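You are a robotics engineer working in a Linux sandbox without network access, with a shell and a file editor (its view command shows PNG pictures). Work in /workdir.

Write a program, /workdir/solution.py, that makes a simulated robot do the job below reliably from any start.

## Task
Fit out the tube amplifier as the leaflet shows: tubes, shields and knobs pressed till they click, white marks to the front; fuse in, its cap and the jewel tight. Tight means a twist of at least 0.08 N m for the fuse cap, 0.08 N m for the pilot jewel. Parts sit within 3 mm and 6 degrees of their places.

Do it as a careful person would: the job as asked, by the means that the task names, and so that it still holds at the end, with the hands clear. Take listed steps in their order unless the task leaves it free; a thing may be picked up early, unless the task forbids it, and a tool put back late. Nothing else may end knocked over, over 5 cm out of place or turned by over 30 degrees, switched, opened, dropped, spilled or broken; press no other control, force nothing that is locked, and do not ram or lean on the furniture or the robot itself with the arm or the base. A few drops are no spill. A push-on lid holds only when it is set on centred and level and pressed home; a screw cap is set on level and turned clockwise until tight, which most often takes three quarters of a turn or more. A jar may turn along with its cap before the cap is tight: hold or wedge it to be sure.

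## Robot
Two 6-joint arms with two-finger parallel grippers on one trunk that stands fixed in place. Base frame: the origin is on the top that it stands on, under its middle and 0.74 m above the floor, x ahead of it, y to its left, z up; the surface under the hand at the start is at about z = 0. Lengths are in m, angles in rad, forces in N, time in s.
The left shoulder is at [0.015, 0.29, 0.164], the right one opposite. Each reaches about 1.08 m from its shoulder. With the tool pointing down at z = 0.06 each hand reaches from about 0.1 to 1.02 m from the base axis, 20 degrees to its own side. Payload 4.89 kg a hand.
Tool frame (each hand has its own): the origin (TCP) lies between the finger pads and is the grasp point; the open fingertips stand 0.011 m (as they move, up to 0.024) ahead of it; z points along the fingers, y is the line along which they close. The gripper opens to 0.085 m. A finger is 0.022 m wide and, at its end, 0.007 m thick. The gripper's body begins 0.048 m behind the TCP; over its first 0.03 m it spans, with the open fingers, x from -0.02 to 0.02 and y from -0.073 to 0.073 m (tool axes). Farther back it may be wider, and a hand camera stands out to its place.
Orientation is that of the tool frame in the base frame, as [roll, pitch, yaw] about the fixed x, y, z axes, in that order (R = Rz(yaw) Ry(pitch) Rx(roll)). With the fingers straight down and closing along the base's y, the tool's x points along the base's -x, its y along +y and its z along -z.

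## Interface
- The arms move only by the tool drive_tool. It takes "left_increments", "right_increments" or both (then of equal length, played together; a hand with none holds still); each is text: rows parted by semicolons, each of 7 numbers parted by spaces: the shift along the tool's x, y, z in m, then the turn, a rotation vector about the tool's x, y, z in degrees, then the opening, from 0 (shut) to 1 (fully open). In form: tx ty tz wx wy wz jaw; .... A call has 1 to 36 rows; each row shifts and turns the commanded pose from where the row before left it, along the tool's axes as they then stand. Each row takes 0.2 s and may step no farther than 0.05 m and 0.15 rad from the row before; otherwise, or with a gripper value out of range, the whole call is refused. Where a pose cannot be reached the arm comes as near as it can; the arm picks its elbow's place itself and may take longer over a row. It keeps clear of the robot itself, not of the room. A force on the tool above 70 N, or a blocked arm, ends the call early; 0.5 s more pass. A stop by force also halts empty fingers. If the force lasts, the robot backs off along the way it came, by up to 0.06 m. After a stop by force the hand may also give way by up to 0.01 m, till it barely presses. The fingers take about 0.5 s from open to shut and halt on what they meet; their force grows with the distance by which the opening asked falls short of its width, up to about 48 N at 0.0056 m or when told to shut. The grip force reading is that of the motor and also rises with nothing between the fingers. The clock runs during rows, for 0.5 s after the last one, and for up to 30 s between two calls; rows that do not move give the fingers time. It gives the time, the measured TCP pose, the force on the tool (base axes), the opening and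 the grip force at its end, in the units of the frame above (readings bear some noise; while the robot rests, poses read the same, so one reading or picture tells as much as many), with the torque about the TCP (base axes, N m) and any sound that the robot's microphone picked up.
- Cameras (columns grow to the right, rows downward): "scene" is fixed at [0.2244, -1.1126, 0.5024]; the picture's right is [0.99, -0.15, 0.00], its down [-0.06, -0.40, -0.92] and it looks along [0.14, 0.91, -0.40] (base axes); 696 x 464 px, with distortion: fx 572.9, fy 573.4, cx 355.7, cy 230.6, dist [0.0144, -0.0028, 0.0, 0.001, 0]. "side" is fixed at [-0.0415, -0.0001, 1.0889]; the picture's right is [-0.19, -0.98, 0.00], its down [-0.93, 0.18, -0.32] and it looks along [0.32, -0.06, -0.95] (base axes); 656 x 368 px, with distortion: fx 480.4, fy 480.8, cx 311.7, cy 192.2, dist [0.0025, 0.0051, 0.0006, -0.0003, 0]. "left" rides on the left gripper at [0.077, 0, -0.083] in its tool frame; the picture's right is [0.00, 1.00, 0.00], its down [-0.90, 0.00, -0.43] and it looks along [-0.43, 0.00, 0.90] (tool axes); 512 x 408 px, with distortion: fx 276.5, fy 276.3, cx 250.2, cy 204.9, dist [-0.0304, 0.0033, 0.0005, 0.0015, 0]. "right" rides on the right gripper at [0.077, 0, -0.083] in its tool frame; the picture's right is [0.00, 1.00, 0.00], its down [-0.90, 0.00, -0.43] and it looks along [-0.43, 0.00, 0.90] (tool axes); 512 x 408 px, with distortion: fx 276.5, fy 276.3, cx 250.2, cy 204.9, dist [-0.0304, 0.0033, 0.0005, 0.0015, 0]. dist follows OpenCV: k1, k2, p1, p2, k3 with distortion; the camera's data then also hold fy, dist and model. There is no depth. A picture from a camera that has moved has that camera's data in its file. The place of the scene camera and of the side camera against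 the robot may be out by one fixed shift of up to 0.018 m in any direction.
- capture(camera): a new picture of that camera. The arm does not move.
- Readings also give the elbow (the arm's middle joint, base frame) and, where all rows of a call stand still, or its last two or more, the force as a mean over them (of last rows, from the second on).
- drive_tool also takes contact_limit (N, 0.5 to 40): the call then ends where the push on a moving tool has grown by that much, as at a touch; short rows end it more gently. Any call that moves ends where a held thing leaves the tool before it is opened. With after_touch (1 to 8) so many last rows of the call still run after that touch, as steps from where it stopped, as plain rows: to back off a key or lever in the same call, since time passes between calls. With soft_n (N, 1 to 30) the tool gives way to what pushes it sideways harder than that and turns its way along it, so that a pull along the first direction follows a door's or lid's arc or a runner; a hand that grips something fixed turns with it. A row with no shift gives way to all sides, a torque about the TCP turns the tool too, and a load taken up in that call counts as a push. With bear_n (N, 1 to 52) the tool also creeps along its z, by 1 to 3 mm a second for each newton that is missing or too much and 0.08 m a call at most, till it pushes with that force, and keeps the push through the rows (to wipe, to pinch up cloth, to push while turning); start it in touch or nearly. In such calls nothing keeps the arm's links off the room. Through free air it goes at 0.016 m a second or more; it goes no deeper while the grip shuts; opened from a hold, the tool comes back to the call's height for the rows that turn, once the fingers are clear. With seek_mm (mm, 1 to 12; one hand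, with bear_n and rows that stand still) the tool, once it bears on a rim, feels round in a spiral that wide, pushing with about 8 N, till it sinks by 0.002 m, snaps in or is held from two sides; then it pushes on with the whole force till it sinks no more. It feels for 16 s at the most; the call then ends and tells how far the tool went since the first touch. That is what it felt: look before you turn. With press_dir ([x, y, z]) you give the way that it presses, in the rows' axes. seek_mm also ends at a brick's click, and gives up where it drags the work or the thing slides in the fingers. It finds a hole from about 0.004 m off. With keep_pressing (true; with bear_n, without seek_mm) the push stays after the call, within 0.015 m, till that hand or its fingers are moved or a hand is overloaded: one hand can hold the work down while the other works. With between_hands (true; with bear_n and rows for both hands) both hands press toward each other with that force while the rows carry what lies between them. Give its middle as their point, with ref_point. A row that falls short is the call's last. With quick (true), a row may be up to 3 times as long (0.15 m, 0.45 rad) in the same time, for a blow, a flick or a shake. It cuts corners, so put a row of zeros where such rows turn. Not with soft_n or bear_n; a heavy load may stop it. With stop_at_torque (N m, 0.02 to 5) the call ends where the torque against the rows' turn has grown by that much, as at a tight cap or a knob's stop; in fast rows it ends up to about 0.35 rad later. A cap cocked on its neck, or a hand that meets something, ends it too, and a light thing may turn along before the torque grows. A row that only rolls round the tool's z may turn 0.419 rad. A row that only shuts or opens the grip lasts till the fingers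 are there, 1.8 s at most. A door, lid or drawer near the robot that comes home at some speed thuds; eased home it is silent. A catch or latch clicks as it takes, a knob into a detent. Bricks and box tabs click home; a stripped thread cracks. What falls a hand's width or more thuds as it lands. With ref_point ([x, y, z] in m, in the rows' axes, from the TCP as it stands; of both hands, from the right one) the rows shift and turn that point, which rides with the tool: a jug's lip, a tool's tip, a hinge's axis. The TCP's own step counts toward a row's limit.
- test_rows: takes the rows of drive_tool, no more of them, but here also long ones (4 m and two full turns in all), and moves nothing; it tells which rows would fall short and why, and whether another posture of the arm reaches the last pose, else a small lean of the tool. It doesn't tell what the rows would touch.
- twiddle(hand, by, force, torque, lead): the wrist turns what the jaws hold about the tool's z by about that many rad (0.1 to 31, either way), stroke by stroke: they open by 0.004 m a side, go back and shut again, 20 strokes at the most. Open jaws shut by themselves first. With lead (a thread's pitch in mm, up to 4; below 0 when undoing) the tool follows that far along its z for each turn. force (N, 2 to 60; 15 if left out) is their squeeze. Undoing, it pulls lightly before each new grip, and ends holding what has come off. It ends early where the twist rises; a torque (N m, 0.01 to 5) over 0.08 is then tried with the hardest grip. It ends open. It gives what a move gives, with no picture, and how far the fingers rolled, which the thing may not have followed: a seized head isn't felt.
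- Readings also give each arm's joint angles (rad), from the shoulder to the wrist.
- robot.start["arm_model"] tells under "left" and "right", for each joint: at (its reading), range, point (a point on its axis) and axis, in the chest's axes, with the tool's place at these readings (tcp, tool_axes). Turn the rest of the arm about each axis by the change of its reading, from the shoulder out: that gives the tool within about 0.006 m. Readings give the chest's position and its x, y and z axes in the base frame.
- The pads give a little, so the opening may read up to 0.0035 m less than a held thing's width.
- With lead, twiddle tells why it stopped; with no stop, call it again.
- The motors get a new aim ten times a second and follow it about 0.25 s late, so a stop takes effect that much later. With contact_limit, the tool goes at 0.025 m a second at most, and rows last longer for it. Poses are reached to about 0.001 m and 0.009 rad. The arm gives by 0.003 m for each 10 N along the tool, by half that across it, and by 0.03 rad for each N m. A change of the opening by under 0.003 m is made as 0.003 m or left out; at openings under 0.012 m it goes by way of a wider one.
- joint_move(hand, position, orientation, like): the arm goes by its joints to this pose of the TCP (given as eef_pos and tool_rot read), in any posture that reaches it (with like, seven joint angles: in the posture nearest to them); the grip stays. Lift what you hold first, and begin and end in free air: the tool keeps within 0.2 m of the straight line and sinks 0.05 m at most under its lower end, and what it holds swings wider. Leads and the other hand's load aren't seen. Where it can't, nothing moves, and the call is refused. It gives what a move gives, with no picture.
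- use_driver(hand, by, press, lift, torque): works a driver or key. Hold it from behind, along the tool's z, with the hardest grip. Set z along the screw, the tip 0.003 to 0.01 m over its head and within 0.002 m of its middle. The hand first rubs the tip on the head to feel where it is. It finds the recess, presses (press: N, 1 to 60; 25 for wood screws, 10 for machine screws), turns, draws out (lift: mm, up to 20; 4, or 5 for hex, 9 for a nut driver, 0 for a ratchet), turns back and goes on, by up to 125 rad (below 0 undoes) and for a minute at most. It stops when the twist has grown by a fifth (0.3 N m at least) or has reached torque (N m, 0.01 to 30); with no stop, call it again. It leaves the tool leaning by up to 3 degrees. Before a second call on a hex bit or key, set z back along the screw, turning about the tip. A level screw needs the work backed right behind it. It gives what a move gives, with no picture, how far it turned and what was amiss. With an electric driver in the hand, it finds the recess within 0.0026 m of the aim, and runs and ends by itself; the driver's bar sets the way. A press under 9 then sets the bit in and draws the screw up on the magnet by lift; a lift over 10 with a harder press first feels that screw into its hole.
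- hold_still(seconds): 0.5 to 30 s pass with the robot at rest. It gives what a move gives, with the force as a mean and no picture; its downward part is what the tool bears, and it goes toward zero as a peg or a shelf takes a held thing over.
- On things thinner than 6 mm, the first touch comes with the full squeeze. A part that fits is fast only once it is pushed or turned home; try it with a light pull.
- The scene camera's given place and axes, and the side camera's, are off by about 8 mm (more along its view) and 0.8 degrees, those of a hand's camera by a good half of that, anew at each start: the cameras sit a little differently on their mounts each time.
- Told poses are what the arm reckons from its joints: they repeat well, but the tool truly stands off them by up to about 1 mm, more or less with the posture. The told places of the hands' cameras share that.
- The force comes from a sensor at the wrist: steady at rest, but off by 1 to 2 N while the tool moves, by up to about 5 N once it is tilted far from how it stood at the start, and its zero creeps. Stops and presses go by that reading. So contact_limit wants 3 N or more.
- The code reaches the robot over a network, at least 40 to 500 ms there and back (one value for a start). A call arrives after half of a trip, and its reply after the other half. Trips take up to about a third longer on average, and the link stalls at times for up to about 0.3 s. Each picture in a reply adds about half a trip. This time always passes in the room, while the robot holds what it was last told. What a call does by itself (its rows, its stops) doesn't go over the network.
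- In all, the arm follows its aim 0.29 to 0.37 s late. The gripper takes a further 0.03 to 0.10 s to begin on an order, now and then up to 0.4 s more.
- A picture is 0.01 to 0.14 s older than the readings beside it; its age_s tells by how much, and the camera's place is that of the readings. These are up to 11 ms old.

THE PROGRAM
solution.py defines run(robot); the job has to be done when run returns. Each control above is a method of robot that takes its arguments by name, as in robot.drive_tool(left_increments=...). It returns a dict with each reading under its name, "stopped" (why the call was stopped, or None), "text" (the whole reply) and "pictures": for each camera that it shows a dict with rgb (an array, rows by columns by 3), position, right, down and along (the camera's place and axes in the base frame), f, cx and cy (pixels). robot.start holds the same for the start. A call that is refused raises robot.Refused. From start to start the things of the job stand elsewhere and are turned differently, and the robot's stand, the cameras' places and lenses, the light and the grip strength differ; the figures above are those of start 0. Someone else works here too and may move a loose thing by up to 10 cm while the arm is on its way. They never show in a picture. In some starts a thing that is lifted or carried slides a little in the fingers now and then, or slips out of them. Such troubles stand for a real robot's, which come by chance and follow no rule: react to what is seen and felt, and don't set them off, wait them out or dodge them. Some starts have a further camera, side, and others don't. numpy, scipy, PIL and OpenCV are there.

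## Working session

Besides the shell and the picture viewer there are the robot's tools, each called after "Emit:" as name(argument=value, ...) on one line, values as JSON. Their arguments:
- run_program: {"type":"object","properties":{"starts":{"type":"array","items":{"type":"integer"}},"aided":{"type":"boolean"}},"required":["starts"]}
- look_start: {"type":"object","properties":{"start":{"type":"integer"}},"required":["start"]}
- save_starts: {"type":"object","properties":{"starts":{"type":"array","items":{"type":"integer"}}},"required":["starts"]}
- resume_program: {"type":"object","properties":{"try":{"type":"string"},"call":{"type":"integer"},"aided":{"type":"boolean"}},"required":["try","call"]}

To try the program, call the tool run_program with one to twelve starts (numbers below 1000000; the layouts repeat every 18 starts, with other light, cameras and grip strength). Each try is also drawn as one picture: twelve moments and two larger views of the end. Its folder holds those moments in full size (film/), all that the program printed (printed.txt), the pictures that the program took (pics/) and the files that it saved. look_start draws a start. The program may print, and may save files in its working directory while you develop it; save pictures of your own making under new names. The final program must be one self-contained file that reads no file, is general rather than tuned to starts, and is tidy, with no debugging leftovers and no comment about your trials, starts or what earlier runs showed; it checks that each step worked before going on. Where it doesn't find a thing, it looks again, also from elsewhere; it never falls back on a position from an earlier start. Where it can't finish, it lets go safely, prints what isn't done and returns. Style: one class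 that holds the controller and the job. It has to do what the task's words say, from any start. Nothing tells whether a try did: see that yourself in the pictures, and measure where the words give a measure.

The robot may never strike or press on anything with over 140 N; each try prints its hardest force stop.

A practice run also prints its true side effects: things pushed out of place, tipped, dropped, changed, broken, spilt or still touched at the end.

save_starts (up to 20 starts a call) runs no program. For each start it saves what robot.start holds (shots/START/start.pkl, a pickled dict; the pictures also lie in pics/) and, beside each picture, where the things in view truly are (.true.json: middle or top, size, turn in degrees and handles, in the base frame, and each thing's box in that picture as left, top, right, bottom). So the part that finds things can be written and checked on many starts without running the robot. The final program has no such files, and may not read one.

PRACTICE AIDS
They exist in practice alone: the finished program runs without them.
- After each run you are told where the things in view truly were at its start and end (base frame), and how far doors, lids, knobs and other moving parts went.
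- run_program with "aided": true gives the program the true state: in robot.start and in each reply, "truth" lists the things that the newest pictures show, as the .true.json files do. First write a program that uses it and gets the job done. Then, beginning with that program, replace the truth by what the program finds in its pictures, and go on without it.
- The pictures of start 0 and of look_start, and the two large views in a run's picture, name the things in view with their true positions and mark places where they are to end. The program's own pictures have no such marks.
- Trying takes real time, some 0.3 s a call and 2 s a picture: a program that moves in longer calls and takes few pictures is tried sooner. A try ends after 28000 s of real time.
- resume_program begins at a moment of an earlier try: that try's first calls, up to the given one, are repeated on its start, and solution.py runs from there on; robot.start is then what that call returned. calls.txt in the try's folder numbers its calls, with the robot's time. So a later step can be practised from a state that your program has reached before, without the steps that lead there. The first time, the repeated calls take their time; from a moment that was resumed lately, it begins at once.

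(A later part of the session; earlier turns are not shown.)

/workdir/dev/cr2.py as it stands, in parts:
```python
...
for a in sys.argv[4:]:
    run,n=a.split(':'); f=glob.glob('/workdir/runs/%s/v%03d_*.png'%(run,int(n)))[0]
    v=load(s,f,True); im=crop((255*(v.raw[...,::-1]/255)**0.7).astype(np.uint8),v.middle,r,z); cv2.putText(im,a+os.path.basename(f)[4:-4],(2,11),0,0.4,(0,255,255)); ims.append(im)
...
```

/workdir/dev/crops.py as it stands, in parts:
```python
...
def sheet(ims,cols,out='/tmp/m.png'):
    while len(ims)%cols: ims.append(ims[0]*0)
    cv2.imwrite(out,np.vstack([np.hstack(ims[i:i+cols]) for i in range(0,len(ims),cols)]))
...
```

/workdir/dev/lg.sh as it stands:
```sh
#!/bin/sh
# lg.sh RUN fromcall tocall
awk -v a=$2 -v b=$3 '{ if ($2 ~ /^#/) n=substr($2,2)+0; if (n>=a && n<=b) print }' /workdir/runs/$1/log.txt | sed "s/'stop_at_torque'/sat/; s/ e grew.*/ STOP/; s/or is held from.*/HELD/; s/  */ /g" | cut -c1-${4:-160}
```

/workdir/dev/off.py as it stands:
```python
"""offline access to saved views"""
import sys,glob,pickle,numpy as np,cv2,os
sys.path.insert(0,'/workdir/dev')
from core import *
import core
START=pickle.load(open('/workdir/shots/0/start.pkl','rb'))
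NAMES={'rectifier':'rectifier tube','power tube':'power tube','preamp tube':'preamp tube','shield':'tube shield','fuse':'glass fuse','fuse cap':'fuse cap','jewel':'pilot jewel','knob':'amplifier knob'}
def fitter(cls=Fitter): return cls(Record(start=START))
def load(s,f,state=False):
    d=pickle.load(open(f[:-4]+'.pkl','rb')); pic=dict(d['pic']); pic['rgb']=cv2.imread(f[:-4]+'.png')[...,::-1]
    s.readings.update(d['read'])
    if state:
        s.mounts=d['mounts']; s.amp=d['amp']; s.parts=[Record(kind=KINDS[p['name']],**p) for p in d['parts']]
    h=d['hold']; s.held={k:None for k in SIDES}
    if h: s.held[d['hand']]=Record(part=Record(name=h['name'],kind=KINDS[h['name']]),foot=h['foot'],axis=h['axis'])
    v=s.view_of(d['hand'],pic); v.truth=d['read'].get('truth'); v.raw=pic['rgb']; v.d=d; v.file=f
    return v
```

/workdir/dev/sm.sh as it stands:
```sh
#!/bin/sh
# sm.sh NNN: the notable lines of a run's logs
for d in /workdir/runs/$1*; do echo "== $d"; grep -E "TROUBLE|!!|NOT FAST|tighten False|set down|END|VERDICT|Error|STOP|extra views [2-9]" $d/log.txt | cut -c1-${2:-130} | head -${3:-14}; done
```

Emit:
run_program(starts=[60,62,63,64,65,66,67,69], aided=true)

```text
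start 60: the program ran to its end; ended at 955 s after 515 calls; force stops 0; side effects: none; picture: runs/028_start60/film.png
truly, at the start (base frame, m): rectifier tube middle [0.26, 0.355, 0.052], turned -40.0 degrees; power tube middle [0.39, 0.355, 0.06], turned -150.0 degrees; power tube middle [0.325, 0.355, 0.06], turned -65.0 degrees; preamp tube middle [0.39, 0.285, 0.04], turned -90.0 degrees; tube shield middle [0.425, -0.175, 0.04], turned -90.0 degrees; preamp tube middle [0.325, 0.285, 0.04], turned -90.0 degrees; tube shield middle [0.359, -0.175, 0.04], turned -90.0 degrees; preamp tube middle [0.26, 0.285, 0.04], turned -90.0 degrees; tube shield middle [0.312, -0.182, 0.027], turned 0.0 degrees; fuse cap middle [0.352, -0.225, 0.025], turned -91.0 degrees; pilot jewel middle [0.408, -0.334, 0.011], turned 180.0 degrees; amplifier knob middle [0.225, -0.175, 0.022], turned -55.0 degrees; amplifier knob middle [0.31, -0.25, 0.022], turned -140.0 degrees; amplifier knob middle [0.249, -0.25, 0.022], turned -20.0 degrees; amplifier knob middle [0.188, -0.263, 0.022], turned -64.0 degrees; amplifier leaflet middle [0.585, -0.34, 0.133], turned -90.0 degrees
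truly, at the end (base frame, m): rectifier tube middle [0.366, 0.106, 0.105], turned -90.0 degrees; power tube middle [0.366, -0.006, 0.113], turned -90.0 degrees; power tube middle [0.366, 0.05, 0.113], turned -91.0 degrees; preamp tube middle [0.308, -0.006, 0.096], turned -121.0 degrees; tube shield middle [0.308, 0.106, 0.102], turned -90.0 degrees; preamp tube middle [0.308, 0.05, 0.096], turned -75.0 degrees; tube shield middle [0.308, 0.05, 0.102], turned -137.0 degrees; preamp tube middle [0.308, 0.106, 0.096], turned -90.0 degrees; tube shield middle [0.312, -0.172, 0.027], turned 89.0 degrees; fuse cap middle [0.352, -0.225, 0.025], turned -91.0 degrees; pilot jewel middle [0.408, -0.334, 0.011], turned 180.0 degrees; amplifier knob middle [0.225, -0.175, 0.022], turned -55.0 degrees; amplifier knob middle [0.31, -0.25, 0.022], turned -140.0 degrees; amplifier knob middle [0.249, -0.25, 0.022], turned -20.0 degrees; amplifier knob middle [0.188, -0.263, 0.022], turned -64.0 degrees; tour t-shirt middle [0.314, 0.536, 0.035], its own corners (two of the hem, then the upper outer ends) [[0.338, 0.476, 0.001], [0.291, 0.527, 0.001], [0.325, 0.642, 0.001], [0.353, 0.561, 0.001]], the middle of its top edge [0.336, 0.552, 0.077], 17% lying open
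Looking again, since there is no way to take the shield.
Looking again, since there is no way to take the shield.
Looking again, since there is no way to take the shield.
Looking again, since there is no way to take the shield.
Looking again, since there is no way to take the shield.
Gave up, since there is no way to take the shield. Not fitted: 1 x shield, 1 x fuse, 1 x fuse cap, 1 x jewel, 4 x knob.

start 62: the program ran to its end; ended at 1506 s after 937 calls; force stops 0; side effects: none; picture: runs/028_start62/film.png
truly, at the start (base frame, m): rectifier tube middle [0.31, 0.255, 0.052], turned -40.0 degrees; power tube middle [0.44, 0.255, 0.06], turned -150.0 degrees; power tube middle [0.375, 0.255, 0.06], turned -65.0 degrees; preamp tube middle [0.44, 0.185, 0.04], turned -90.0 degrees; tube shield middle [0.475, -0.275, 0.04], turned -90.0 degrees; preamp tube middle [0.375, 0.185, 0.04], turned -90.0 degrees; tube shield middle [0.409, -0.275, 0.04], turned -90.0 degrees; preamp tube middle [0.31, 0.185, 0.04], turned -90.0 degrees; tube shield middle [0.343, -0.275, 0.04], turned -90.0 degrees; fuse cap middle [0.363, -0.395, 0.025], turned 18.0 degrees; pilot jewel middle [0.403, -0.459, 0.01], turned 3.0 degrees; amplifier knob middle [0.267, -0.256, 0.022], turned 29.0 degrees; amplifier knob middle [0.36, -0.35, 0.022], turned -140.0 degrees; amplifier knob middle [0.299, -0.35, 0.022], turned -20.0 degrees; amplifier knob middle [0.236, -0.362, 0.022], turned -38.0 degrees; amplifier leaflet middle [0.644, -0.458, 0.133], turned -90.0 degrees
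truly, at the end (base frame, m): glass fuse middle [0.352, 0.083, 0.09], turned -90.0 degrees; rectifier tube middle [0.416, 0.007, 0.105], turned -90.0 degrees; power tube middle [0.416, -0.105, 0.113], turned -90.0 degrees; power tube middle [0.416, -0.049, 0.113], turned -89.0 degrees; tube shield middle [0.358, 0.007, 0.102], turned -75.0 degrees; preamp tube middle [0.358, -0.049, 0.096], turned -76.0 degrees; tube shield middle [0.358, -0.049, 0.102], turned -135.0 degrees; preamp tube middle [0.358, 0.007, 0.096], turned -90.0 degrees; tube shield middle [0.358, -0.105, 0.102], turned -90.0 degrees; fuse cap middle [0.352, 0.083, 0.098], turned 76.0 degrees; pilot jewel middle [0.352, -0.181, 0.08], turned 27.0 degrees; amplifier knob middle [0.3, -0.018, 0.079], turned -87.0 degrees; amplifier knob middle [0.3, -0.142, 0.079], turned -89.0 degrees; amplifier knob middle [0.3, -0.08, 0.079], turned -88.0 degrees; amplifier knob middle [0.3, 0.044, 0.079], turned -89.0 degrees; amplifier leaflet middle [0.644, -0.458, 0.133], turned -90.0 degrees
The amplifier is fitted out.

start 63: the program ran to its end; ended at 1823 s after 999 calls; force stops 0; side effects: none; picture: runs/028_start63/film.png
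truly, at the start (base frame, m): glass fuse middle [0.195, 0.235, 0.028], turned -90.0 degrees; rectifier tube middle [0.26, 0.305, 0.052], turned -40.0 degrees; power tube middle [0.39, 0.305, 0.06], turned -150.0 degrees; power tube middle [0.325, 0.305, 0.06], turned -65.0 degrees; preamp tube middle [0.39, 0.235, 0.04], turned -90.0 degrees; tube shield middle [0.425, -0.225, 0.04], turned -90.0 degrees; preamp tube middle [0.325, 0.235, 0.04], turned -90.0 degrees; tube shield middle [0.359, -0.225, 0.04], turned -90.0 degrees; preamp tube middle [0.26, 0.235, 0.04], turned -90.0 degrees; tube shield middle [0.301, -0.232, 0.027], turned -42.0 degrees; fuse cap middle [0.414, -0.265, 0.025], turned -179.0 degrees; pilot jewel middle [0.377, -0.394, 0.011], turned 31.0 degrees; amplifier knob middle [0.225, -0.225, 0.022], turned -55.0 degrees; amplifier knob middle [0.31, -0.3, 0.022], turned -140.0 degrees; amplifier knob middle [0.249, -0.3, 0.022], turned -20.0 degrees; amplifier knob middle [0.188, -0.3, 0.022], turned -110.0 degrees
truly, at the end (base frame, m): glass fuse middle [0.303, 0.132, 0.09], turned -90.0 degrees; rectifier tube middle [0.366, 0.056, 0.105], turned -90.0 degrees; power tube middle [0.366, -0.056, 0.113], turned -89.0 degrees; power tube middle [0.366, 0.0, 0.113], turned -89.0 degrees; tube shield middle [0.308, 0.056, 0.102], turned -90.0 degrees; preamp tube middle [0.308, 0.0, 0.096], turned -76.0 degrees; tube shield middle [0.308, 0.0, 0.102], turned -135.0 degrees; preamp tube middle [0.308, 0.056, 0.096], turned -89.0 degrees; tube shield middle [0.308, -0.056, 0.102], turned -163.0 degrees; fuse cap middle [0.302, 0.132, 0.098], turned -179.0 degrees; pilot jewel middle [0.302, -0.132, 0.08], turned -156.0 degrees; amplifier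 knob middle [0.25, 0.031, 0.079], turned -89.0 degrees; amplifier knob middle [0.25, -0.093, 0.079], turned -90.0 degrees; amplifier knob middle [0.25, -0.031, 0.079], turned -91.0 degrees; amplifier knob middle [0.25, 0.093, 0.079], turned -91.0 degrees; tour t-shirt middle [0.314, 0.486, 0.035], its own corners (two of the hem, then the upper outer ends) [[0.338, 0.426, 0.001], [0.291, 0.477, 0.001], [0.325, 0.592, 0.001], [0.353, 0.51, 0.001]], the middle of its top edge [0.336, 0.502, 0.077], 17% lying open
The amplifier is fitted out.

start 64: the program ran to its end; ended at 1679 s after 987 calls; force stops 0; side effects: none; picture: runs/028_start64/film.png
truly, at the start (base frame, m): rectifier tube middle [0.26, 0.355, 0.052], turned -40.0 degrees; power tube middle [0.39, 0.355, 0.06], turned -150.0 degrees; power tube middle [0.325, 0.355, 0.06], turned -65.0 degrees; preamp tube middle [0.39, 0.285, 0.04], turned -90.0 degrees; tube shield middle [0.425, -0.175, 0.04], turned -90.0 degrees; preamp tube middle [0.325, 0.285, 0.04], turned -90.0 degrees; tube shield middle [0.359, -0.175, 0.04], turned -90.0 degrees; preamp tube middle [0.26, 0.285, 0.04], turned -90.0 degrees; tube shield middle [0.293, -0.175, 0.04], turned -90.0 degrees; fuse cap middle [0.422, -0.325, 0.01], turned -4.0 degrees; pilot jewel middle [0.414, -0.228, 0.023], turned -72.0 degrees; amplifier knob middle [0.21, -0.166, 0.022], turned 95.0 degrees; amplifier knob middle [0.326, -0.241, 0.022], turned 68.0 degrees; amplifier knob middle [0.249, -0.25, 0.022], turned -20.0 degrees; amplifier knob middle [0.188, -0.25, 0.022], turned -110.0 degrees; amplifier leaflet middle [0.585, -0.34, 0.133], turned -90.0 degrees
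truly, at the end (base frame, m): glass fuse middle [0.304, 0.18, 0.09], turned -76.0 degrees; rectifier tube middle [0.367, 0.104, 0.105], turned -91.0 degrees; power tube middle [0.367, -0.008, 0.113], turned -89.0 degrees; power tube middle [0.367, 0.048, 0.113], turned -89.0 degrees; tube shield middle [0.309, 0.104, 0.102], turned -45.0 degrees; preamp tube middle [0.309, 0.048, 0.096], turned -77.0 degrees; tube shield middle [0.309, 0.048, 0.102], turned -137.0 degrees; preamp tube middle [0.309, 0.104, 0.096], turned -90.0 degrees; tube shield middle [0.309, -0.008, 0.102], turned -93.0 degrees; fuse cap middle [0.303, 0.18, 0.098], turned -172.0 degrees; pilot jewel middle [0.303, -0.084, 0.08], turned -85.0 degrees; amplifier knob middle [0.251, 0.141, 0.079], turned -89.0 degrees; amplifier knob middle [0.251, 0.017, 0.079], turned -90.0 degrees; amplifier knob middle [0.251, 0.079, 0.079], turned -90.0 degrees; amplifier knob middle [0.408, -0.261, 0.023], turned -162.0 degrees; tour t-shirt middle [0.314, 0.536, 0.035], its own corners (two of the hem, then the upper outer ends) [[0.338, 0.476, 0.001], [0.291, 0.527, 0.001], [0.325, 0.642, 0.001], [0.353, 0.561, 0.001]], the middle of its top edge [0.336, 0.552, 0.077], 17% lying open
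Looking again, since the mark of the rectifier was not found.
Looking again, since the fingers missed the jewel.
Looking again, since a move was stopped: stopped in row 10 (right hand): the held thing left the tool; the commanded pose is now the measured one.
Looking again, since no knob was found.
Looking again, since no knob was found.
Looking again, since no knob was found.
Looking again, since no knob was found.
Gave up, since no knob was found. Not fitted: 1 x knob.

start 65: the program ran to its end; ended at 1401 s after 941 calls; force stops 0; side effects: none; picture: runs/028_start65/film.png
truly, at the start (base frame, m): rectifier tube middle [0.26, 0.305, 0.052], turned -40.0 degrees; power tube middle [0.39, 0.305, 0.06], turned -150.0 degrees; power tube middle [0.325, 0.305, 0.06], turned -65.0 degrees; preamp tube middle [0.39, 0.235, 0.04], turned -90.0 degrees; tube shield middle [0.425, -0.225, 0.04], turned -90.0 degrees; preamp tube middle [0.325, 0.235, 0.04], turned -90.0 degrees; tube shield middle [0.359, -0.225, 0.04], turned -90.0 degrees; preamp tube middle [0.26, 0.235, 0.04], turned -90.0 degrees; tube shield middle [0.293, -0.225, 0.04], turned -90.0 degrees; fuse cap middle [0.453, -0.338, 0.025], turned 100.0 degrees; pilot jewel middle [0.398, -0.415, 0.01], turned -5.0 degrees; amplifier knob middle [0.24, -0.22, 0.022], turned 13.0 degrees; amplifier knob middle [0.31, -0.3, 0.022], turned -140.0 degrees; amplifier knob middle [0.249, -0.3, 0.022], turned -20.0 degrees; amplifier knob middle [0.188, -0.3, 0.022], turned -110.0 degrees; amplifier leaflet middle [0.585, -0.39, 0.133], turned -90.0 degrees
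truly, at the end (base frame, m): glass fuse middle [0.303, 0.131, 0.09], turned -90.0 degrees; rectifier tube middle [0.367, 0.056, 0.105], turned -89.0 degrees; power tube middle [0.367, -0.056, 0.113], turned -90.0 degrees; power tube middle [0.367, 0.0, 0.113], turned -89.0 degrees; tube shield middle [0.309, 0.056, 0.102], turned -90.0 degrees; preamp tube middle [0.309, 0.0, 0.096], turned -78.0 degrees; tube shield middle [0.309, 0.0, 0.102], turned -134.0 degrees; preamp tube middle [0.309, 0.056, 0.096], turned -106.0 degrees; tube shield middle [0.309, -0.056, 0.102], turned -90.0 degrees; fuse cap middle [0.303, 0.132, 0.098], turned 134.0 degrees; pilot jewel middle [0.303, -0.132, 0.08], turned -48.0 degrees; amplifier knob middle [0.251, 0.031, 0.079], turned -89.0 degrees; amplifier knob middle [0.251, -0.093, 0.079], turned -90.0 degrees; amplifier knob middle [0.251, -0.031, 0.079], turned -88.0 degrees; amplifier knob middle [0.251, 0.093, 0.079], turned -90.0 degrees; amplifier leaflet middle [0.585, -0.39, 0.133], turned -90.0 degrees
The amplifier is fitted out.

start 66: the program ran to its end; ended at 751 s after 485 calls; force stops 0; side effects: none; picture: runs/028_start66/film.png
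truly, at the start (base frame, m): rectifier tube middle [0.31, 0.405, 0.052], turned -40.0 degrees; power tube middle [0.44, 0.405, 0.06], turned -150.0 degrees; power tube middle [0.375, 0.405, 0.06], turned -65.0 degrees; preamp tube middle [0.44, 0.335, 0.04], turned -90.0 degrees; tube shield middle [0.492, -0.144, 0.027], turned 73.0 degrees; preamp tube middle [0.375, 0.335, 0.04], turned -90.0 degrees; tube shield middle [0.409, -0.125, 0.04], turned -90.0 degrees; preamp tube middle [0.31, 0.335, 0.04], turned -90.0 degrees; tube shield middle [0.343, -0.125, 0.04], turned -90.0 degrees; fuse cap middle [0.512, -0.233, 0.025], turned 124.0 degrees; pilot jewel middle [0.44, -0.306, 0.01], turned 168.0 degrees; amplifier knob middle [0.275, -0.125, 0.022], turned -55.0 degrees; amplifier knob middle [0.374, -0.191, 0.022], turned -111.0 degrees; amplifier knob middle [0.299, -0.2, 0.022], turned -20.0 degrees; amplifier knob middle [0.238, -0.2, 0.022], turned -110.0 degrees; tour t-shirt middle [0.364, 0.586, 0.035], its own corners (two of the hem, then the upper outer ends) [[0.388, 0.526, 0.001], [0.341, 0.577, 0.001], [0.375, 0.692, 0.001], [0.403, 0.611, 0.001]], the middle of its top edge [0.386, 0.602, 0.077], 17% lying open
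truly, at the end (base frame, m): rectifier tube middle [0.416, 0.156, 0.105], turned -90.0 degrees; power tube middle [0.416, 0.044, 0.113], turned -90.0 degrees; power tube middle [0.416, 0.1, 0.113], turned -91.0 degrees; preamp tube middle [0.358, 0.044, 0.096], turned -124.0 degrees; tube shield middle [0.502, -0.147, 0.027], turned -16.0 degrees; preamp tube middle [0.358, 0.1, 0.096], turned -76.0 degrees; tube shield middle [0.358, 0.1, 0.102], turned -135.0 degrees; preamp tube middle [0.358, 0.156, 0.096], turned -90.0 degrees; tube shield middle [0.358, 0.044, 0.102], turned -90.0 degrees; fuse cap middle [0.512, -0.233, 0.025], turned 124.0 degrees; pilot jewel middle [0.44, -0.306, 0.01], turned 168.0 degrees; amplifier knob middle [0.275, -0.125, 0.022], turned -55.0 degrees; amplifier knob middle [0.374, -0.191, 0.022], turned -111.0 degrees; amplifier knob middle [0.299, -0.2, 0.022], turned -20.0 degrees; amplifier knob middle [0.238, -0.2, 0.022], turned -110.0 degrees; tour t-shirt middle [0.364, 0.586, 0.035], its own corners (two of the hem, then the upper outer ends) [[0.388, 0.526, 0.001], [0.341, 0.577, 0.001], [0.375, 0.692, 0.001], [0.403, 0.611, 0.001]], the middle of its top edge [0.386, 0.602, 0.077], 17% lying open
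Looking again, since the mark of the rectifier was not found.
Looking again, since the mark of the rectifier was not found.
Looking again, since there is no way to take the shield.
Looking again, since there is no way to take the shield.
Looking again, since there is no way to take the shield.
Looking again, since there is no way to take the shield.
Looking again, since there is no way to take the shield.
Gave up, since there is no way to take the shield. Not fitted: 1 x shield, 1 x fuse, 1 x fuse cap, 1 x jewel, 4 x knob.

start 67: the program ran to its end; ended at 1093 s after 731 calls; force stops 0; side effects: none; picture: runs/028_start67/film.png
truly, at the start (base frame, m): rectifier tube middle [0.26, 0.205, 0.052], turned -40.0 degrees; power tube middle [0.39, 0.205, 0.06], turned -150.0 degrees; power tube middle [0.325, 0.205, 0.06], turned -65.0 degrees; preamp tube middle [0.39, 0.135, 0.04], turned -90.0 degrees; tube shield middle [0.425, -0.325, 0.04], turned -90.0 degrees; preamp tube middle [0.325, 0.135, 0.04], turned -90.0 degrees; tube shield middle [0.37, -0.342, 0.027], turned -66.0 degrees; preamp tube middle [0.26, 0.135, 0.04], turned -90.0 degrees; tube shield middle [0.293, -0.325, 0.04], turned -90.0 degrees; fuse cap middle [0.332, -0.479, 0.01], turned 174.0 degrees; pilot jewel middle [0.465, -0.384, 0.023], turned 93.0 degrees; amplifier knob middle [0.244, -0.339, 0.022], turned -59.0 degrees; amplifier knob middle [0.31, -0.4, 0.022], turned -140.0 degrees; amplifier knob middle [0.249, -0.4, 0.022], turned -20.0 degrees; amplifier knob middle [0.188, -0.4, 0.022], turned -110.0 degrees; amplifier leaflet middle [0.585, -0.49, 0.133], turned -90.0 degrees
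truly, at the end (base frame, m): glass fuse middle [0.302, 0.03, 0.09], turned 81.0 degrees; rectifier tube middle [0.367, -0.045, 0.105], turned -91.0 degrees; power tube middle [0.367, -0.157, 0.113], turned -89.0 degrees; power tube middle [0.367, -0.101, 0.113], turned -90.0 degrees; tube shield middle [0.309, -0.045, 0.102], turned -45.0 degrees; preamp tube middle [0.309, -0.101, 0.096], turned -76.0 degrees; tube shield middle [0.309, -0.101, 0.102], turned -163.0 degrees; preamp tube middle [0.309, -0.045, 0.096], turned -91.0 degrees; tube shield middle [0.309, -0.157, 0.102], turned -90.0 degrees; fuse cap middle [0.303, 0.031, 0.098], turned -108.0 degrees; pilot jewel middle [0.303, -0.233, 0.08], turned 123.0 degrees; amplifier knob middle [0.244, -0.34, 0.022], turned -59.0 degrees; amplifier knob middle [0.31, -0.401, 0.022], turned -140.0 degrees; amplifier knob middle [0.249, -0.401, 0.022], turned -20.0 degrees; amplifier knob middle [0.188, -0.401, 0.022], turned -110.0 degrees; red patch plug middle [0.203, -0.539, 0.007], turned 8.0 degrees
Looking again, since there is no way to take the knob.
Looking again, since no knob was found.
Gave up, since a pose is out of reach. Not fitted: 4 x knob.
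The right hand is not clear, since a pose is out of reach.

start 69: the program ran to its end; ended at 1454 s after 954 calls; force stops 0; side effects: none; picture: runs/028_start69/film.png
truly, at the start (base frame, m): glass fuse middle [0.245, 0.335, 0.028], turned -90.0 degrees; rectifier tube middle [0.31, 0.405, 0.052], turned -40.0 degrees; power tube middle [0.44, 0.405, 0.06], turned -150.0 degrees; power tube middle [0.375, 0.405, 0.06], turned -65.0 degrees; preamp tube middle [0.44, 0.335, 0.04], turned -90.0 degrees; tube shield middle [0.475, -0.125, 0.04], turned -90.0 degrees; preamp tube middle [0.375, 0.335, 0.04], turned -90.0 degrees; tube shield middle [0.412, -0.138, 0.027], turned -86.0 degrees; preamp tube middle [0.31, 0.335, 0.04], turned -90.0 degrees; tube shield middle [0.329, -0.136, 0.027], turned 89.0 degrees; fuse cap middle [0.437, -0.228, 0.025], turned -67.0 degrees; pilot jewel middle [0.388, -0.296, 0.01], turned 80.0 degrees; amplifier knob middle [0.275, -0.125, 0.022], turned -55.0 degrees; amplifier knob middle [0.36, -0.2, 0.022], turned -140.0 degrees; amplifier knob middle [0.299, -0.2, 0.022], turned -20.0 degrees; amplifier knob middle [0.238, -0.2, 0.022], turned -110.0 degrees
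truly, at the end (base frame, m): glass fuse middle [0.353, 0.23, 0.09], turned -91.0 degrees; rectifier tube middle [0.417, 0.154, 0.105], turned -91.0 degrees; power tube middle [0.417, 0.042, 0.113], turned -90.0 degrees; power tube middle [0.417, 0.098, 0.113], turned -91.0 degrees; tube shield middle [0.359, 0.154, 0.102], turned -89.0 degrees; preamp tube middle [0.359, 0.098, 0.096], turned -75.0 degrees; tube shield middle [0.359, 0.098, 0.102], turned 105.0 degrees; preamp tube middle [0.359, 0.154, 0.096], turned -90.0 degrees; tube shield middle [0.359, 0.042, 0.102], turned -45.0 degrees; fuse cap middle [0.353, 0.23, 0.098], turned -68.0 degrees; pilot jewel middle [0.353, -0.034, 0.08], turned 19.0 degrees; amplifier knob middle [0.301, 0.129, 0.079], turned -89.0 degrees; amplifier knob middle [0.301, 0.005, 0.079], turned -88.0 degrees; amplifier knob middle [0.301, 0.067, 0.079], turned -92.0 degrees; amplifier knob middle [0.301, 0.191, 0.079], turned -91.0 degrees; tour t-shirt middle [0.364, 0.586, 0.035], its own corners (two of the hem, then the upper outer ends) [[0.388, 0.526, 0.001], [0.341, 0.577, 0.001], [0.375, 0.692, 0.001], [0.403, 0.61, 0.001]], the middle of its top edge [0.386, 0.602, 0.077], 17% lying open
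Looking again, since the mark of the rectifier was not found.
The amplifier is fitted out.
```

```bash
cd /workdir/dev; sh sm.sh 028 120 12
```

```text
== /workdir/runs/028_start60
 279.6 #175    !! heard: pop
 620.5 #375 TROUBLE RuntimeError('there is no way to take the shield') ['                 ~~~~~~~~~^^^^^^^^^^^^^^^^^^^',
 692.1 #403 TROUBLE RuntimeError('there is no way to take the shield') ['                 ~~~~~~~~~^^^^^^^^^^^^^^^^^^^',
 761.4 #431 TROUBLE RuntimeError('there is no way to take the shield') ['                 ~~~~~~~~~^^^^^^^^^^^^^^^^^^^',
 800.8 #450 TROUBLE RuntimeError('there is no way to take the shield') ['                 ~~~~~~~~~^^^^^^^^^^^^^^^^^^^',
 869.3 #478 TROUBLE RuntimeError('there is no way to take the shield') ['                 ~~~~~~~~~^^^^^^^^^^^^^^^^^^^',
 939.0 #506 TROUBLE RuntimeError('there is no way to take the shield') ['                 ~~~~~~~~~^^^^^^^^^^^^^^^^^^^',
 953.8 #513 END cpu 110
== /workdir/runs/028_start62
 834.8 #519  set down [ 457.8 -326.6   39.9] y61 t-45
1094.2 #661  set down [ 466.  -315.4   43.4] y-89 t15
1505.1 #935 END cpu 33
== /workdir/runs/028_start63
 646.0 #378  set down [ 346.  -247.1   53.6] y-90 t60
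1030.2 #555  set down [ 386.  -370.6   27.6] y-90 t-45
1082.4 #583  set down [ 406.3 -309.    35.9] y150 t60
1219.6 #650    tighten False strokes 7 zero -0.02 Tz 0.01 turn 27.0
1392.5 #738  set down [ 420.  -241.4   43. ] y-120 t15
1653.3 #905  set down [ 420.3 -240.9   45.3] y-120 t15
1822.1 #997 END cpu 39
== /workdir/runs/028_start64
  75.0 #39 TROUBLE RuntimeError('the mark of the rectifier was not found') ['         ~~~~~~~~~~~~~~~^^^^^', '    self.f
 758.2 #474  set down [ 413.  -377.8   26.8] y60 t-45
1007.5 #592 TROUBLE RuntimeError('the fingers missed the jewel') ['                    ~~~~~~~~~~~~^^^^^^^', '    self.t
1280.8 #747  set down [ 414.  -197.4   43.9] y-90 t15
1321.2 #771    !! heard: thud
1324.4 #771 TROUBLE RuntimeError('a move was stopped: stopped in row 10 (right hand): the held thing left the tool; the 
1678.3 #985 END cpu 47
== /workdir/runs/028_start65
 562.3 #396  set down [ 415.8 -239.6   43. ] y30 t-30
 782.1 #517  set down [ 403.1 -309.5   39.6] y-30 t-45
1036.2 #665  set down [ 420.6 -240.4   44. ] y-120 t15
1250.5 #834  set down [ 420.4 -240.9   45.5] y-120 t15
1400.7 #939 END cpu 35
== /workdir/runs/028_start66
  68.5 #39 TROUBLE RuntimeError('the mark of the rectifier was not found') ['         ~~~~~~~~~~~~~~~^^^^^', '    self.f
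 116.2 #62 TROUBLE RuntimeError('the mark of the rectifier was not found') ['         ~~~~~~~~~~~~~~~^^^^^', '    self.f
 602.7 #396 TROUBLE RuntimeError('there is no way to take the shield') ['                 ~~~~~~~~~^^^^^^^^^^^^^^^^^^^',
 629.9 #412 TROUBLE RuntimeError('there is no way to take the shield') ['                 ~~~~~~~~~^^^^^^^^^^^^^^^^^^^',
 657.7 #428 TROUBLE RuntimeError('there is no way to take the shield') ['                 ~~~~~~~~~^^^^^^^^^^^^^^^^^^^',
 685.0 #444 TROUBLE RuntimeError('there is no way to take the shield') ['                 ~~~~~~~~~^^^^^^^^^^^^^^^^^^^',
 711.6 #460 TROUBLE RuntimeError('there is no way to take the shield') ['                 ~~~~~~~~~^^^^^^^^^^^^^^^^^^^',
 739.7 #477 TROUBLE RuntimeError('there is no way to take the shield') ['                 ~~~~~~~~~^^^^^^^^^^^^^^^^^^^',
 750.5 #483 END cpu 65
== /workdir/runs/028_start67
 462.5 #349  set down [ 414.9 -530.6   38.5] y-119 t70
 620.4 #442  set down [ 411.9 -537.7   25.2] y-120 t60
 852.2 #554  set down [ 414.6 -522.4   28.3] y31 t-30
1079.0 #713 TROUBLE RuntimeError('there is no way to take the knob') ['                 ~~~~~~~~~^^^^^^^^^^^^^^^^^^^', "
1093.2 #729 END cpu 32
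== /workdir/runs/028_start69
  68.4 #39 TROUBLE RuntimeError('the mark of the rectifier was not found') ['         ~~~~~~~~~~~~~~~^^^^^', '    self.f
 533.1 #360  set down [ 348.1 -143.9   50.1] y-90 t70
 629.9 #424  set down [ 456.6 -313.5   44.7] y-30 t-45
 960.2 #626  set down [ 440.1 -246.4   33. ] y-90 t70
1453.5 #952 END cpu 36
```

```bash
cd /workdir/dev; sh lg.sh 028_start60 355 403 | tail -32; sh lg.sh 028_start66 380 412 | tail -22; ls ../runs/028_start60 ../runs/028_start66 | grep -E "exam.png|state" | tr '\n' ' '
```

```text
 589.5 #356 feel True [0. 0.3 4.2] F [ 0.3 -0.3 0.8]
 599.2 #363 feel True [0.1 0.5 4. ] F [ 0. -0.4 0.8]
 601.4 #364 {'bear_n': 15} [307.8 106.4 152.8] y-0.2 F [-1.6 -1.3 13.7] Tz 0.0 CLICK
 602.7 #365 DONE shield
 602.7 #365 FIT shield foot[ 284.2 -171. 27. ] ax[1. 0. 0.] mark None sc 0.81 (-0.002, -0.056)
 620.5 #375 end v52 0.34 cos -0.72
 620.5 #375 examined shield foot[ 284.2 -170. 27. ] ax[ 1. -0.03 0. ] mark None sc 0.85 | truth d[-0.3 1. 0. ] mark -1 T90
 620.5 #375 TROUBLE RuntimeError('there is no way to take the shield') [' ~~~~~~~~~^^^^^^^^^^^^^^^^^^^', " c=time.process_time(); n=s.robot.n; g,aim=super().pla
 661.4 #394 survey right amp [ 0.3093 0.0492 -0.1077]
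 shield foot[ 284.4 -170.2 27. ] ax[ 1. -0.03 0. ] mark None sc 0.86
 knob foot[ 186.6 -263.6 12. ] ax[0. 0. 1.] mark None sc 0.74
 knob foot[ 309.3 -250.6 12. ] ax[0. 0. 1.] mark None sc 0.71
 knob foot[ 223.8 -175.2 12. ] ax[0. 0. 1.] mark None sc 0.71
 knob foot[ 247.6 -250.8 12. ] ax[0. 0. 1.] mark None sc 0.70
 fuse cap foot[ 351.8 -225.4 12. ] ax[0. 0. 1.] mark None sc 0.65
 jewel foot[ 406.5 -333.8 22. ] ax[-0. -0. -1.] mark None sc 0.64
 661.4 #394 FIT shield foot[ 284.4 -170.2 27. ] ax[ 1. -0.03 0. ] mark None sc 0.86 (-0.002, -0.056)
 692.1 #403 end v61 0.54 cos -0.72
 692.1 #403 examined shield foot[ 284.4 -171.2 27. ] ax[1. 0. 0.] mark None sc 0.86 | truth d[-0.1 0.8 0. ] mark -1 T90
 692.1 #403 TROUBLE RuntimeError('there is no way to take the shield') [' ~~~~~~~~~^^^^^^^^^^^^^^^^^^^', " c=time.process_time(); n=s.robot.n; g,aim=super().pla
 587.7 #386 feel True [0.1 0.2 4.3] F [ 0.3 -0.4 1.7]
 589.7 #387 {'bear_n': 15} [359.3 100.5 154. ] y0.1 F [ 0.4 -0.6 14.9] Tz 0.0 
 591.6 #388 {'bear_n': 25} [359.4 100.6 152.9] y0.1 F [-3. -2.1 23.6] Tz -0.01 CLICK
 593.0 #389 DONE shield
 593.0 #389 FIT shield foot[ 497.2 -173.8 27. ] ax[0.24 0.97 0. ] mark None sc 0.82 (-0.002, 0.056)
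 602.7 #396 end v63 0.12 cos -0.66
 602.7 #396 examined shield foot[ 495.7 -173.2 27. ] ax[0.31 0.95 0. ] mark None sc 0.58 | truth d[ 2.2 -0. 0. ] mark -106 T90
 602.7 #396 TROUBLE RuntimeError('there is no way to take the shield') [' ~~~~~~~~~^^^^^^^^^^^^^^^^^^^', " c=time.process_time(); n=s.robot.n; g,aim=super().pla
 617.1 #406 survey right amp [ 0.3609 0.0998 -0.1218]
 shield foot[ 496.7 -173.8 27. ] ax[0.24 0.97 0. ] mark None sc 0.82
 jewel foot[ 439.8 -317.2 10.5] ax[0.1 0.99 0. ] mark None sc 0.77
 knob foot[ 299.1 -200. 12. ] ax[0. 0. 1.] mark None sc 0.76
 knob foot[ 373.8 -190.9 12. ] ax[0. 0. 1.] mark None sc 0.76
 knob foot[ 274.7 -124.4 12. ] ax[0. 0. 1.] mark None sc 0.74
 knob foot[ 237.4 -200.5 12. ] ax[0. 0. 1.] mark None sc 0.74
 fuse cap foot[ 511.8 -234.1 12. ] ax[0. 0. 1.] mark None sc 0.56
 617.1 #406 FIT shield foot[ 496.7 -173.8 27. ] ax[0.24 0.97 0. ] mark None sc 0.82 (-0.002, 0.056)
 629.9 #412 end v68 0.13 cos -0.66
 629.9 #412 examined shield foot[ 495.8 -173.3 27. ] ax[0.31 0.95 0. ] mark None sc 0.57 | truth d[ 2.3 -0.1 0. ] mark -106 T90
 629.9 #412 TROUBLE RuntimeError('there is no way to take the shield') [' ~~~~~~~~~^^^^^^^^^^^^^^^^^^^', " c=time.process_time(); n=s.robot.n; g,aim=super().pla
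state0026.pkl state0088.pkl state0133.pkl state0194.pkl state0221.pkl state0250.pkl state0302.pkl state0337.pkl state0365.pkl state0394.pkl state0422.pkl state0441.pkl state0469.pkl state0497.pkl v009_exam.png v010_exam.png v016_exam.png v023_exam.png v024_exam.png v025_exam.png v044_exam.png v045_exam.png v050_exam.png v051_exam.png v052_exam.png v059_exam.png v060_exam.png v061_exam.png v068_exam.png v069_exam.png v070_exam.png v074_exam.png v075_exam.png v076_exam.png v083_exam.png v084_exam.png v085_exam.png v092_exam.png v093_exam.png v094_exam.png state0026.pkl state0049.pkl state0072.pkl state0115.pkl state0177.pkl state0222.pkl state0249.pkl state0279.pkl state0332.pkl state0360.pkl state0389.pkl state0406.pkl state0422.pkl state0438.pkl state0454.pkl state0470.pkl v009_exam.png v010_exam.png v011_exam.png v012_exam.png v016_exam.png v017_exam.png v018_exam.png v019_exam.png v023_exam.png v024_exam.png v029_exam.png v038_exam.png v039_exam.png v040_exam.png v062_exam.png v063_exam.png v067_exam.png v068_exam.png v072_exam.png v073_exam.png v077_exam.png v078_exam.png v082_exam.png v083_exam.png v087_exam.png v088_exam.png 
```

```bash
cd /workdir/dev; rm -f /tmp/m.png; cat > vw.py <<'E'
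"""vw.py cols scale run:n ... : saved views, upright"""
from crops import *
ims=[]
for a in sys.argv[3:]:
    run,n=a.split(':'); f=glob.glob('/workdir/runs/%s/v%03d_*.png'%(run.replace('/','_start'),int(n)))[0]
    im=cv2.resize(cv2.imread(f)[::-1,::-1],None,fx=float(sys.argv[2]),fy=float(sys.argv[2])); cv2.putText(im,a+os.path.basename(f)[4:-4],(3,12),0,.45,(255,255,0)); ims.append(im)
sheet(ims,int(sys.argv[1]))
E
python vw.py 3 1 028/60:53 028/60:51 028/60:52 028/66:64 028/66:62 028/66:63
```

```text
(no output)
```

View /tmp/m.png

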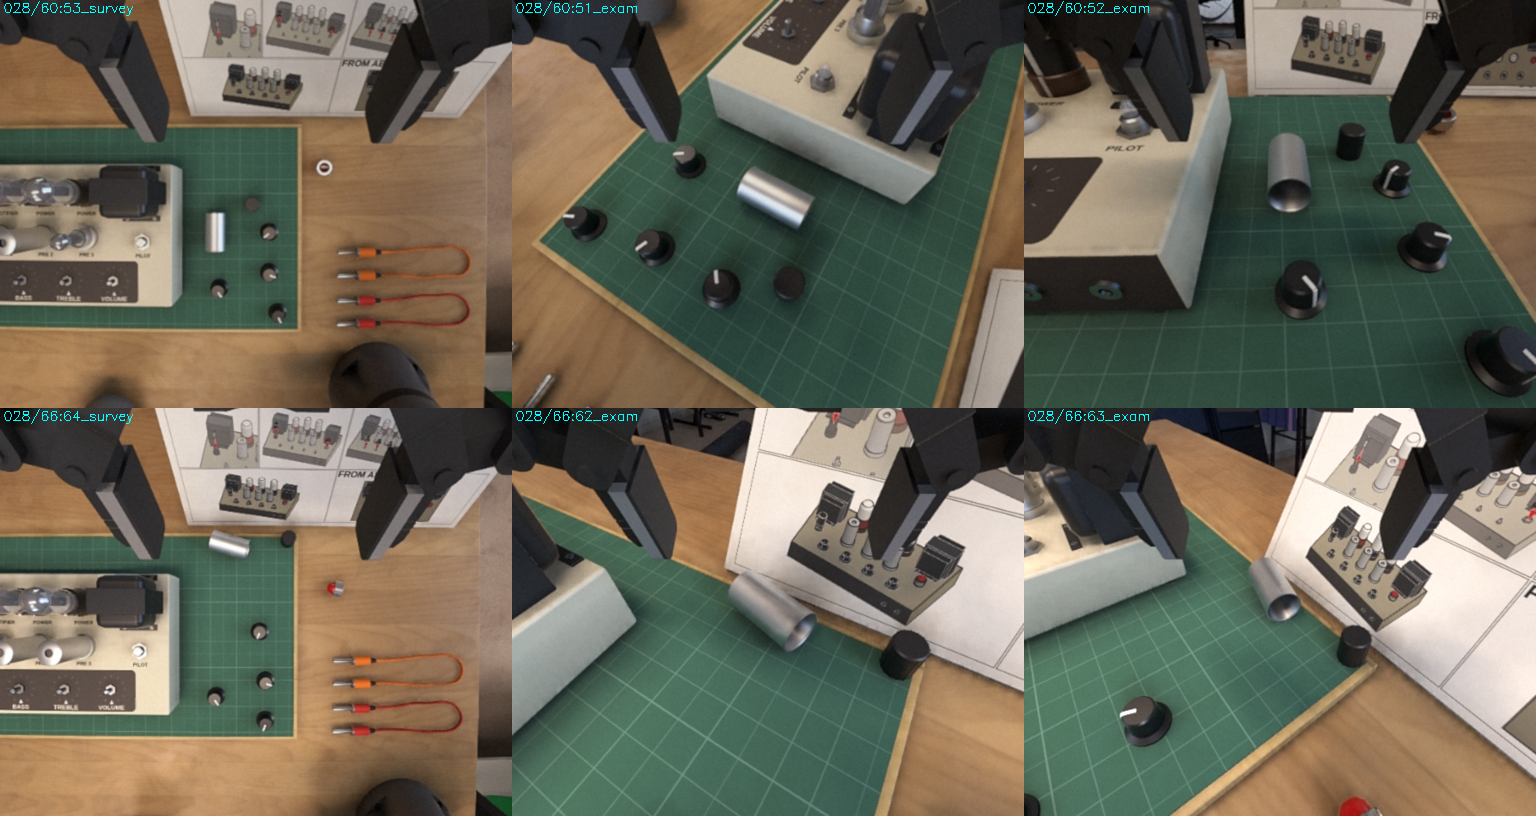

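```bash
cd /workdir/dev; sh lg.sh 028_start67 695 740 220; tail -22 ../runs/028_start67/calls.txt | tr '\n' ';'; echo; sh lg.sh 028_start64 26 62 | head -22;  sh lg.sh 028_start64 575 625 | grep -v "^ [a-z]"; sh lg.sh 028_start64 730 800
```

```text
1079.0 #713 TROUBLE RuntimeError('there is no way to take the knob') [' ~~~~~~~~~^^^^^^^^^^^^^^^^^^^', " c=time.process_time(); n=s.robot.n; g,aim=super().plan(h,p,place); s.L(' plan',p.name,place,ps(g),aim,'cpu %.1f cal
1084.4 #720 survey right amp [ 0.3085 -0.1008 0.6505]
1093.2 #729 END cpu 32
710 1081.7 s test_rows;711 1081.8 s test_rows;712 1081.9 s test_rows;713 1082.0 s test_rows;714 1083.1 s drive_tool;715 1084.4 s drive_tool;716 1084.5 s test_rows;717 1084.6 s test_rows;718 1084.7 s test_rows;719 1084.8 s test_rows;720 1084.8 s test_rows;721 1085.8 s drive_tool;722 1086.6 s drive_tool;723 1087.5 s drive_tool;724 1088.9 s drive_tool;725 1089.0 s test_rows;726 1090.7 s drive_tool;727 1091.5 s drive_tool;728 1092.4 s drive_tool;729 1093.2 s drive_tool;730 1093.3 s capture;731 1093.4 s capture;
 44.1 #26 survey left amp [0.3083 0.0487 0.3283]
 fuse foot[193.7 283. 12. ] ax[0. 0. 1.] mark None sc 0.99
 power tube foot[388.3 354.4 14.5] ax[0. 0. 1.] mark None sc 0.88
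 preamp tube foot[389. 284.1 12. ] ax[0. 0. 1.] mark None sc 0.85
 preamp tube foot[323.4 283.8 12. ] ax[0. 0. 1.] mark None sc 0.80
 power tube foot[323. 354.4 14.5] ax[0. 0. 1.] mark None sc 0.78
 preamp tube foot[258.4 282.8 12. ] ax[0. 0. 1.] mark None sc 0.75
 rectifier foot[257.7 353.7 14.5] ax[0. 0. 1.] mark None sc 0.62
 44.1 #26 FIT rectifier foot[257.7 353.7 14.5] ax[0. 0. 1.] mark None sc 0.62 (0.056, 0.056)
 49.5 #29 mark v9 exam -169.0/0.00 | truth d[-1.7 -1.3 0.5] mark -130 T0
 55.6 #32 mark v10 exam -128.0/0.07 | truth d[-1.5 -0.6 0.5] mark -130 T0
 64.0 #35 mark v11 exam 102.0/0.01 | truth d[-1.7 -1.3 0.5] mark -130 T0
 75.0 #39 mark v12 exam 1.3/0.01 | truth d[-2.1 -0.9 0.5] mark -130 T0
 75.0 #39 examined rectifier foot[257.7 353.7 14.5] ax[0. 0. 1.] mark 1.3 sc 0.62 | truth d[-2.3 -1.3 0.5] mark -130 T0
 75.0 #39 TROUBLE RuntimeError('the mark of the rectifier was not found') [' ~~~~~~~~~~~~~~~^^^^^', ' self.find_mark(hand, part)', ' File "solution.py", line 10
 96.2 #49 survey left amp [0.3083 0.0487 0.3283]
 fuse foot[193.4 282.7 12. ] ax[0. 0. 1.] mark None sc 1.04
 power tube foot[388.6 354.7 14.5] ax[0. 0. 1.] mark None sc 0.88
 preamp tube foot[389.3 283.5 12. ] ax[0. 0. 1.] mark None sc 0.86
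 preamp tube foot[323.4 283.5 12. ] ax[0. 0. 1.] mark None sc 0.82
 power tube foot[322.7 354.4 14.5] ax[0. 0. 1.] mark None sc 0.79
 preamp tube foot[258.1 282.5 12. ] ax[0. 0. 1.] mark None sc 0.77
 985.0 #579 examined jewel foot[ 414.1 -229.2 12. ] ax[0. 0. 1.] mark None sc 0.73 | truth d[ 0.1 -1.2 0. ] mark -162 T0
 985.0 #581 plan jewel (-0.008, -0.132) [ 414.1 -229.2 40.3] y1 t0 home cpu 0.2 calls 2
 992.5 #584 seen jewel foot[ 414.9 -230.2 12. ] ax[0. 0. 1.] mark None sc 0.79 | truth d[ 0.9 -2.2 0. ] mark -162 T0
1007.5 #592 TROUBLE RuntimeError('the fingers missed the jewel') [' ~~~~~~~~~~~~^^^^^^^', ' self.take(hand, part, grasp)', ' File "solution.py", line 1255, in t
1024.0 #603 survey right amp [0.3112 0.0491 0.5128]
1024.0 #603 FIT jewel foot[ 439.7 -136. 12. ] ax[0. 0. 1.] mark None sc 0.82 (-0.008, -0.132)
1030.0 #606 examined jewel foot[ 440.9 -136. 12. ] ax[0. 0. 1.] mark None sc 0.80 | truth d[-0.1 0. 0. ] mark -161 T0
1030.0 #608 plan jewel (-0.008, -0.132) [ 440.9 -136. 40.3] y16 t0 home cpu 0.3 calls 2
1034.4 #611 seen jewel foot[ 440.9 -136. 12. ] ax[0. 0. 1.] mark None sc 0.81 | truth d[-0.1 0. 0. ] mark -161 T0
1048.1 #618 picked True open 0.022 foot [-0.4 0. 29.8]
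1048.1 #619 insert [303.9 -83. 100.8] y1 t-0
1051.9 #622 amp moved [-2.2 -1.1] -0.04 extra views 0
1056.6 #624 feel True [ 0.2 -1.5 7.9] F [ 0. -0.1 0.8]
1064.1 #625 {'bear_n': 8, 'seek_mm': 4} [302. -83. 102.1] y0.3 F [0.9 0.7 0.7] Tz 0.01 HELD
1263.5 #730 mark v76 exam 158.3/0.44 | truth d[-0.2 -1. -0.5] mark 160 T0
1263.5 #730 examined knob foot[ 186.6 -253.2 12. ] ax[0. 0. 1.] mark 158.3 sc 0.78 | truth d[-1.4 -2.2 -0.5] mark 160 T0
1263.5 #736 plan knob (-0.06, 0.093) [ 190. -252.7 43.3] y8 t15 upright cpu 0.5 calls 6
1268.4 #739 seen knob foot[ 187.8 -252. 12. ] ax[0. 0. 1.] mark 158.3 sc 0.90 | truth d[-0.2 -1. -0.5] mark 160 T0
1268.4 #739 mark v77 pick 159.1/0.45 | truth d[-0.2 -1. -0.5] mark 160 T0
1280.8 #746 picked True open 0.0205 foot [-5.1 0. 31.7]
1280.8 #747 set down [ 414. -197.4 43.9] y-90 t15
1290.9 #750 feel True [ 0.4 -1. 6.2] F [ 0.5 0.5 -1.2]
1301.3 #756 mark v78 exam 63.1/0.48 | truth d[ 0. -0.4 -0.5] mark 65 T0
1301.3 #756 examined knob foot[ 414. -194. 12.] ax[ 0. -0. 1.] mark 63.1 sc 0.00 | truth d[ 0. 2. -0.5] mark 65 T0
1301.3 #758 plan knob (-0.06, 0.093) [ 414. -194. 41.3] y-132 t0 home cpu 0.2 calls 2
1308.7 #761 seen knob foot[ 414. -196.4 12. ] ax[ 0. -0. 1.] mark 63.1 sc 0.86 | truth d[ 0. -0.4 -0.5] mark 65 T0
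1308.7 #761 mark v79 pick 64.5/0.51 | truth d[ 0. -0.4 -0.5] mark 65 T0
1321.2 #768 picked True open 0.0201 foot [-0.3 0. 29.3]
1321.2 #769 insert [248. 140.6 98.8] y-16 t0
1321.2 #771 !! heard: thud
1324.4 #771 {} [ 399.8 -102.2 208.6] y-100.2 F [ 0.1 -0.5 -0.5] Tz 0.02 e held thing left the tool; the commanded pose is now the measured one 
1324.4 #771 TROUBLE RuntimeError('a move was stopped: stopped in row 10 (right hand): the held thing left the tool; the commanded pose is now the measured one')
1357.8 #791 survey right amp [0.309 0.0481 0.4705]
 knob foot[ 325.8 -243.2 12. ] ax[0. 0. 1.] mark None sc 0.79
 knob foot[ 248.1 -253.4 12. ] ax[0. 0. 1.] mark None sc 0.77
 knob foot[ 208.8 -168.5 12. ] ax[0. 0. 1.] mark None sc 0.75
1357.8 #791 FIT knob foot[ 248.1 -253.4 12. ] ax[0. 0. 1.] mark None sc 0.77 (-0.06, 0.031)
1365.8 #794 mark v86 exam -109.7/0.51 | truth d[ 0.3 -0.8 -0.5] mark -110 T0
1365.8 #794 examined knob foot[ 248.1 -253.4 12. ] ax[0. 0. 1.] mark -109.7 sc 0.77 | truth d[-0.9 -2.4 -0.5] mark -110 T0
1365.8 #796 plan knob (-0.06, 0.031) [ 248.1 -253.4 41.3] y70 t0 home cpu 0.2 calls 2
1371.6 #799 seen knob foot[ 249.3 -252.2 12. ] ax[0. 0. 1.] mark -109.7 sc 0.87 | truth d[ 0.3 -1.2 -0.5] mark -110 T0
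1371.6 #799 mark v87 pick -109.5/0.47 | truth d[ 0.3 -1.2 -0.5] mark -110 T0
```

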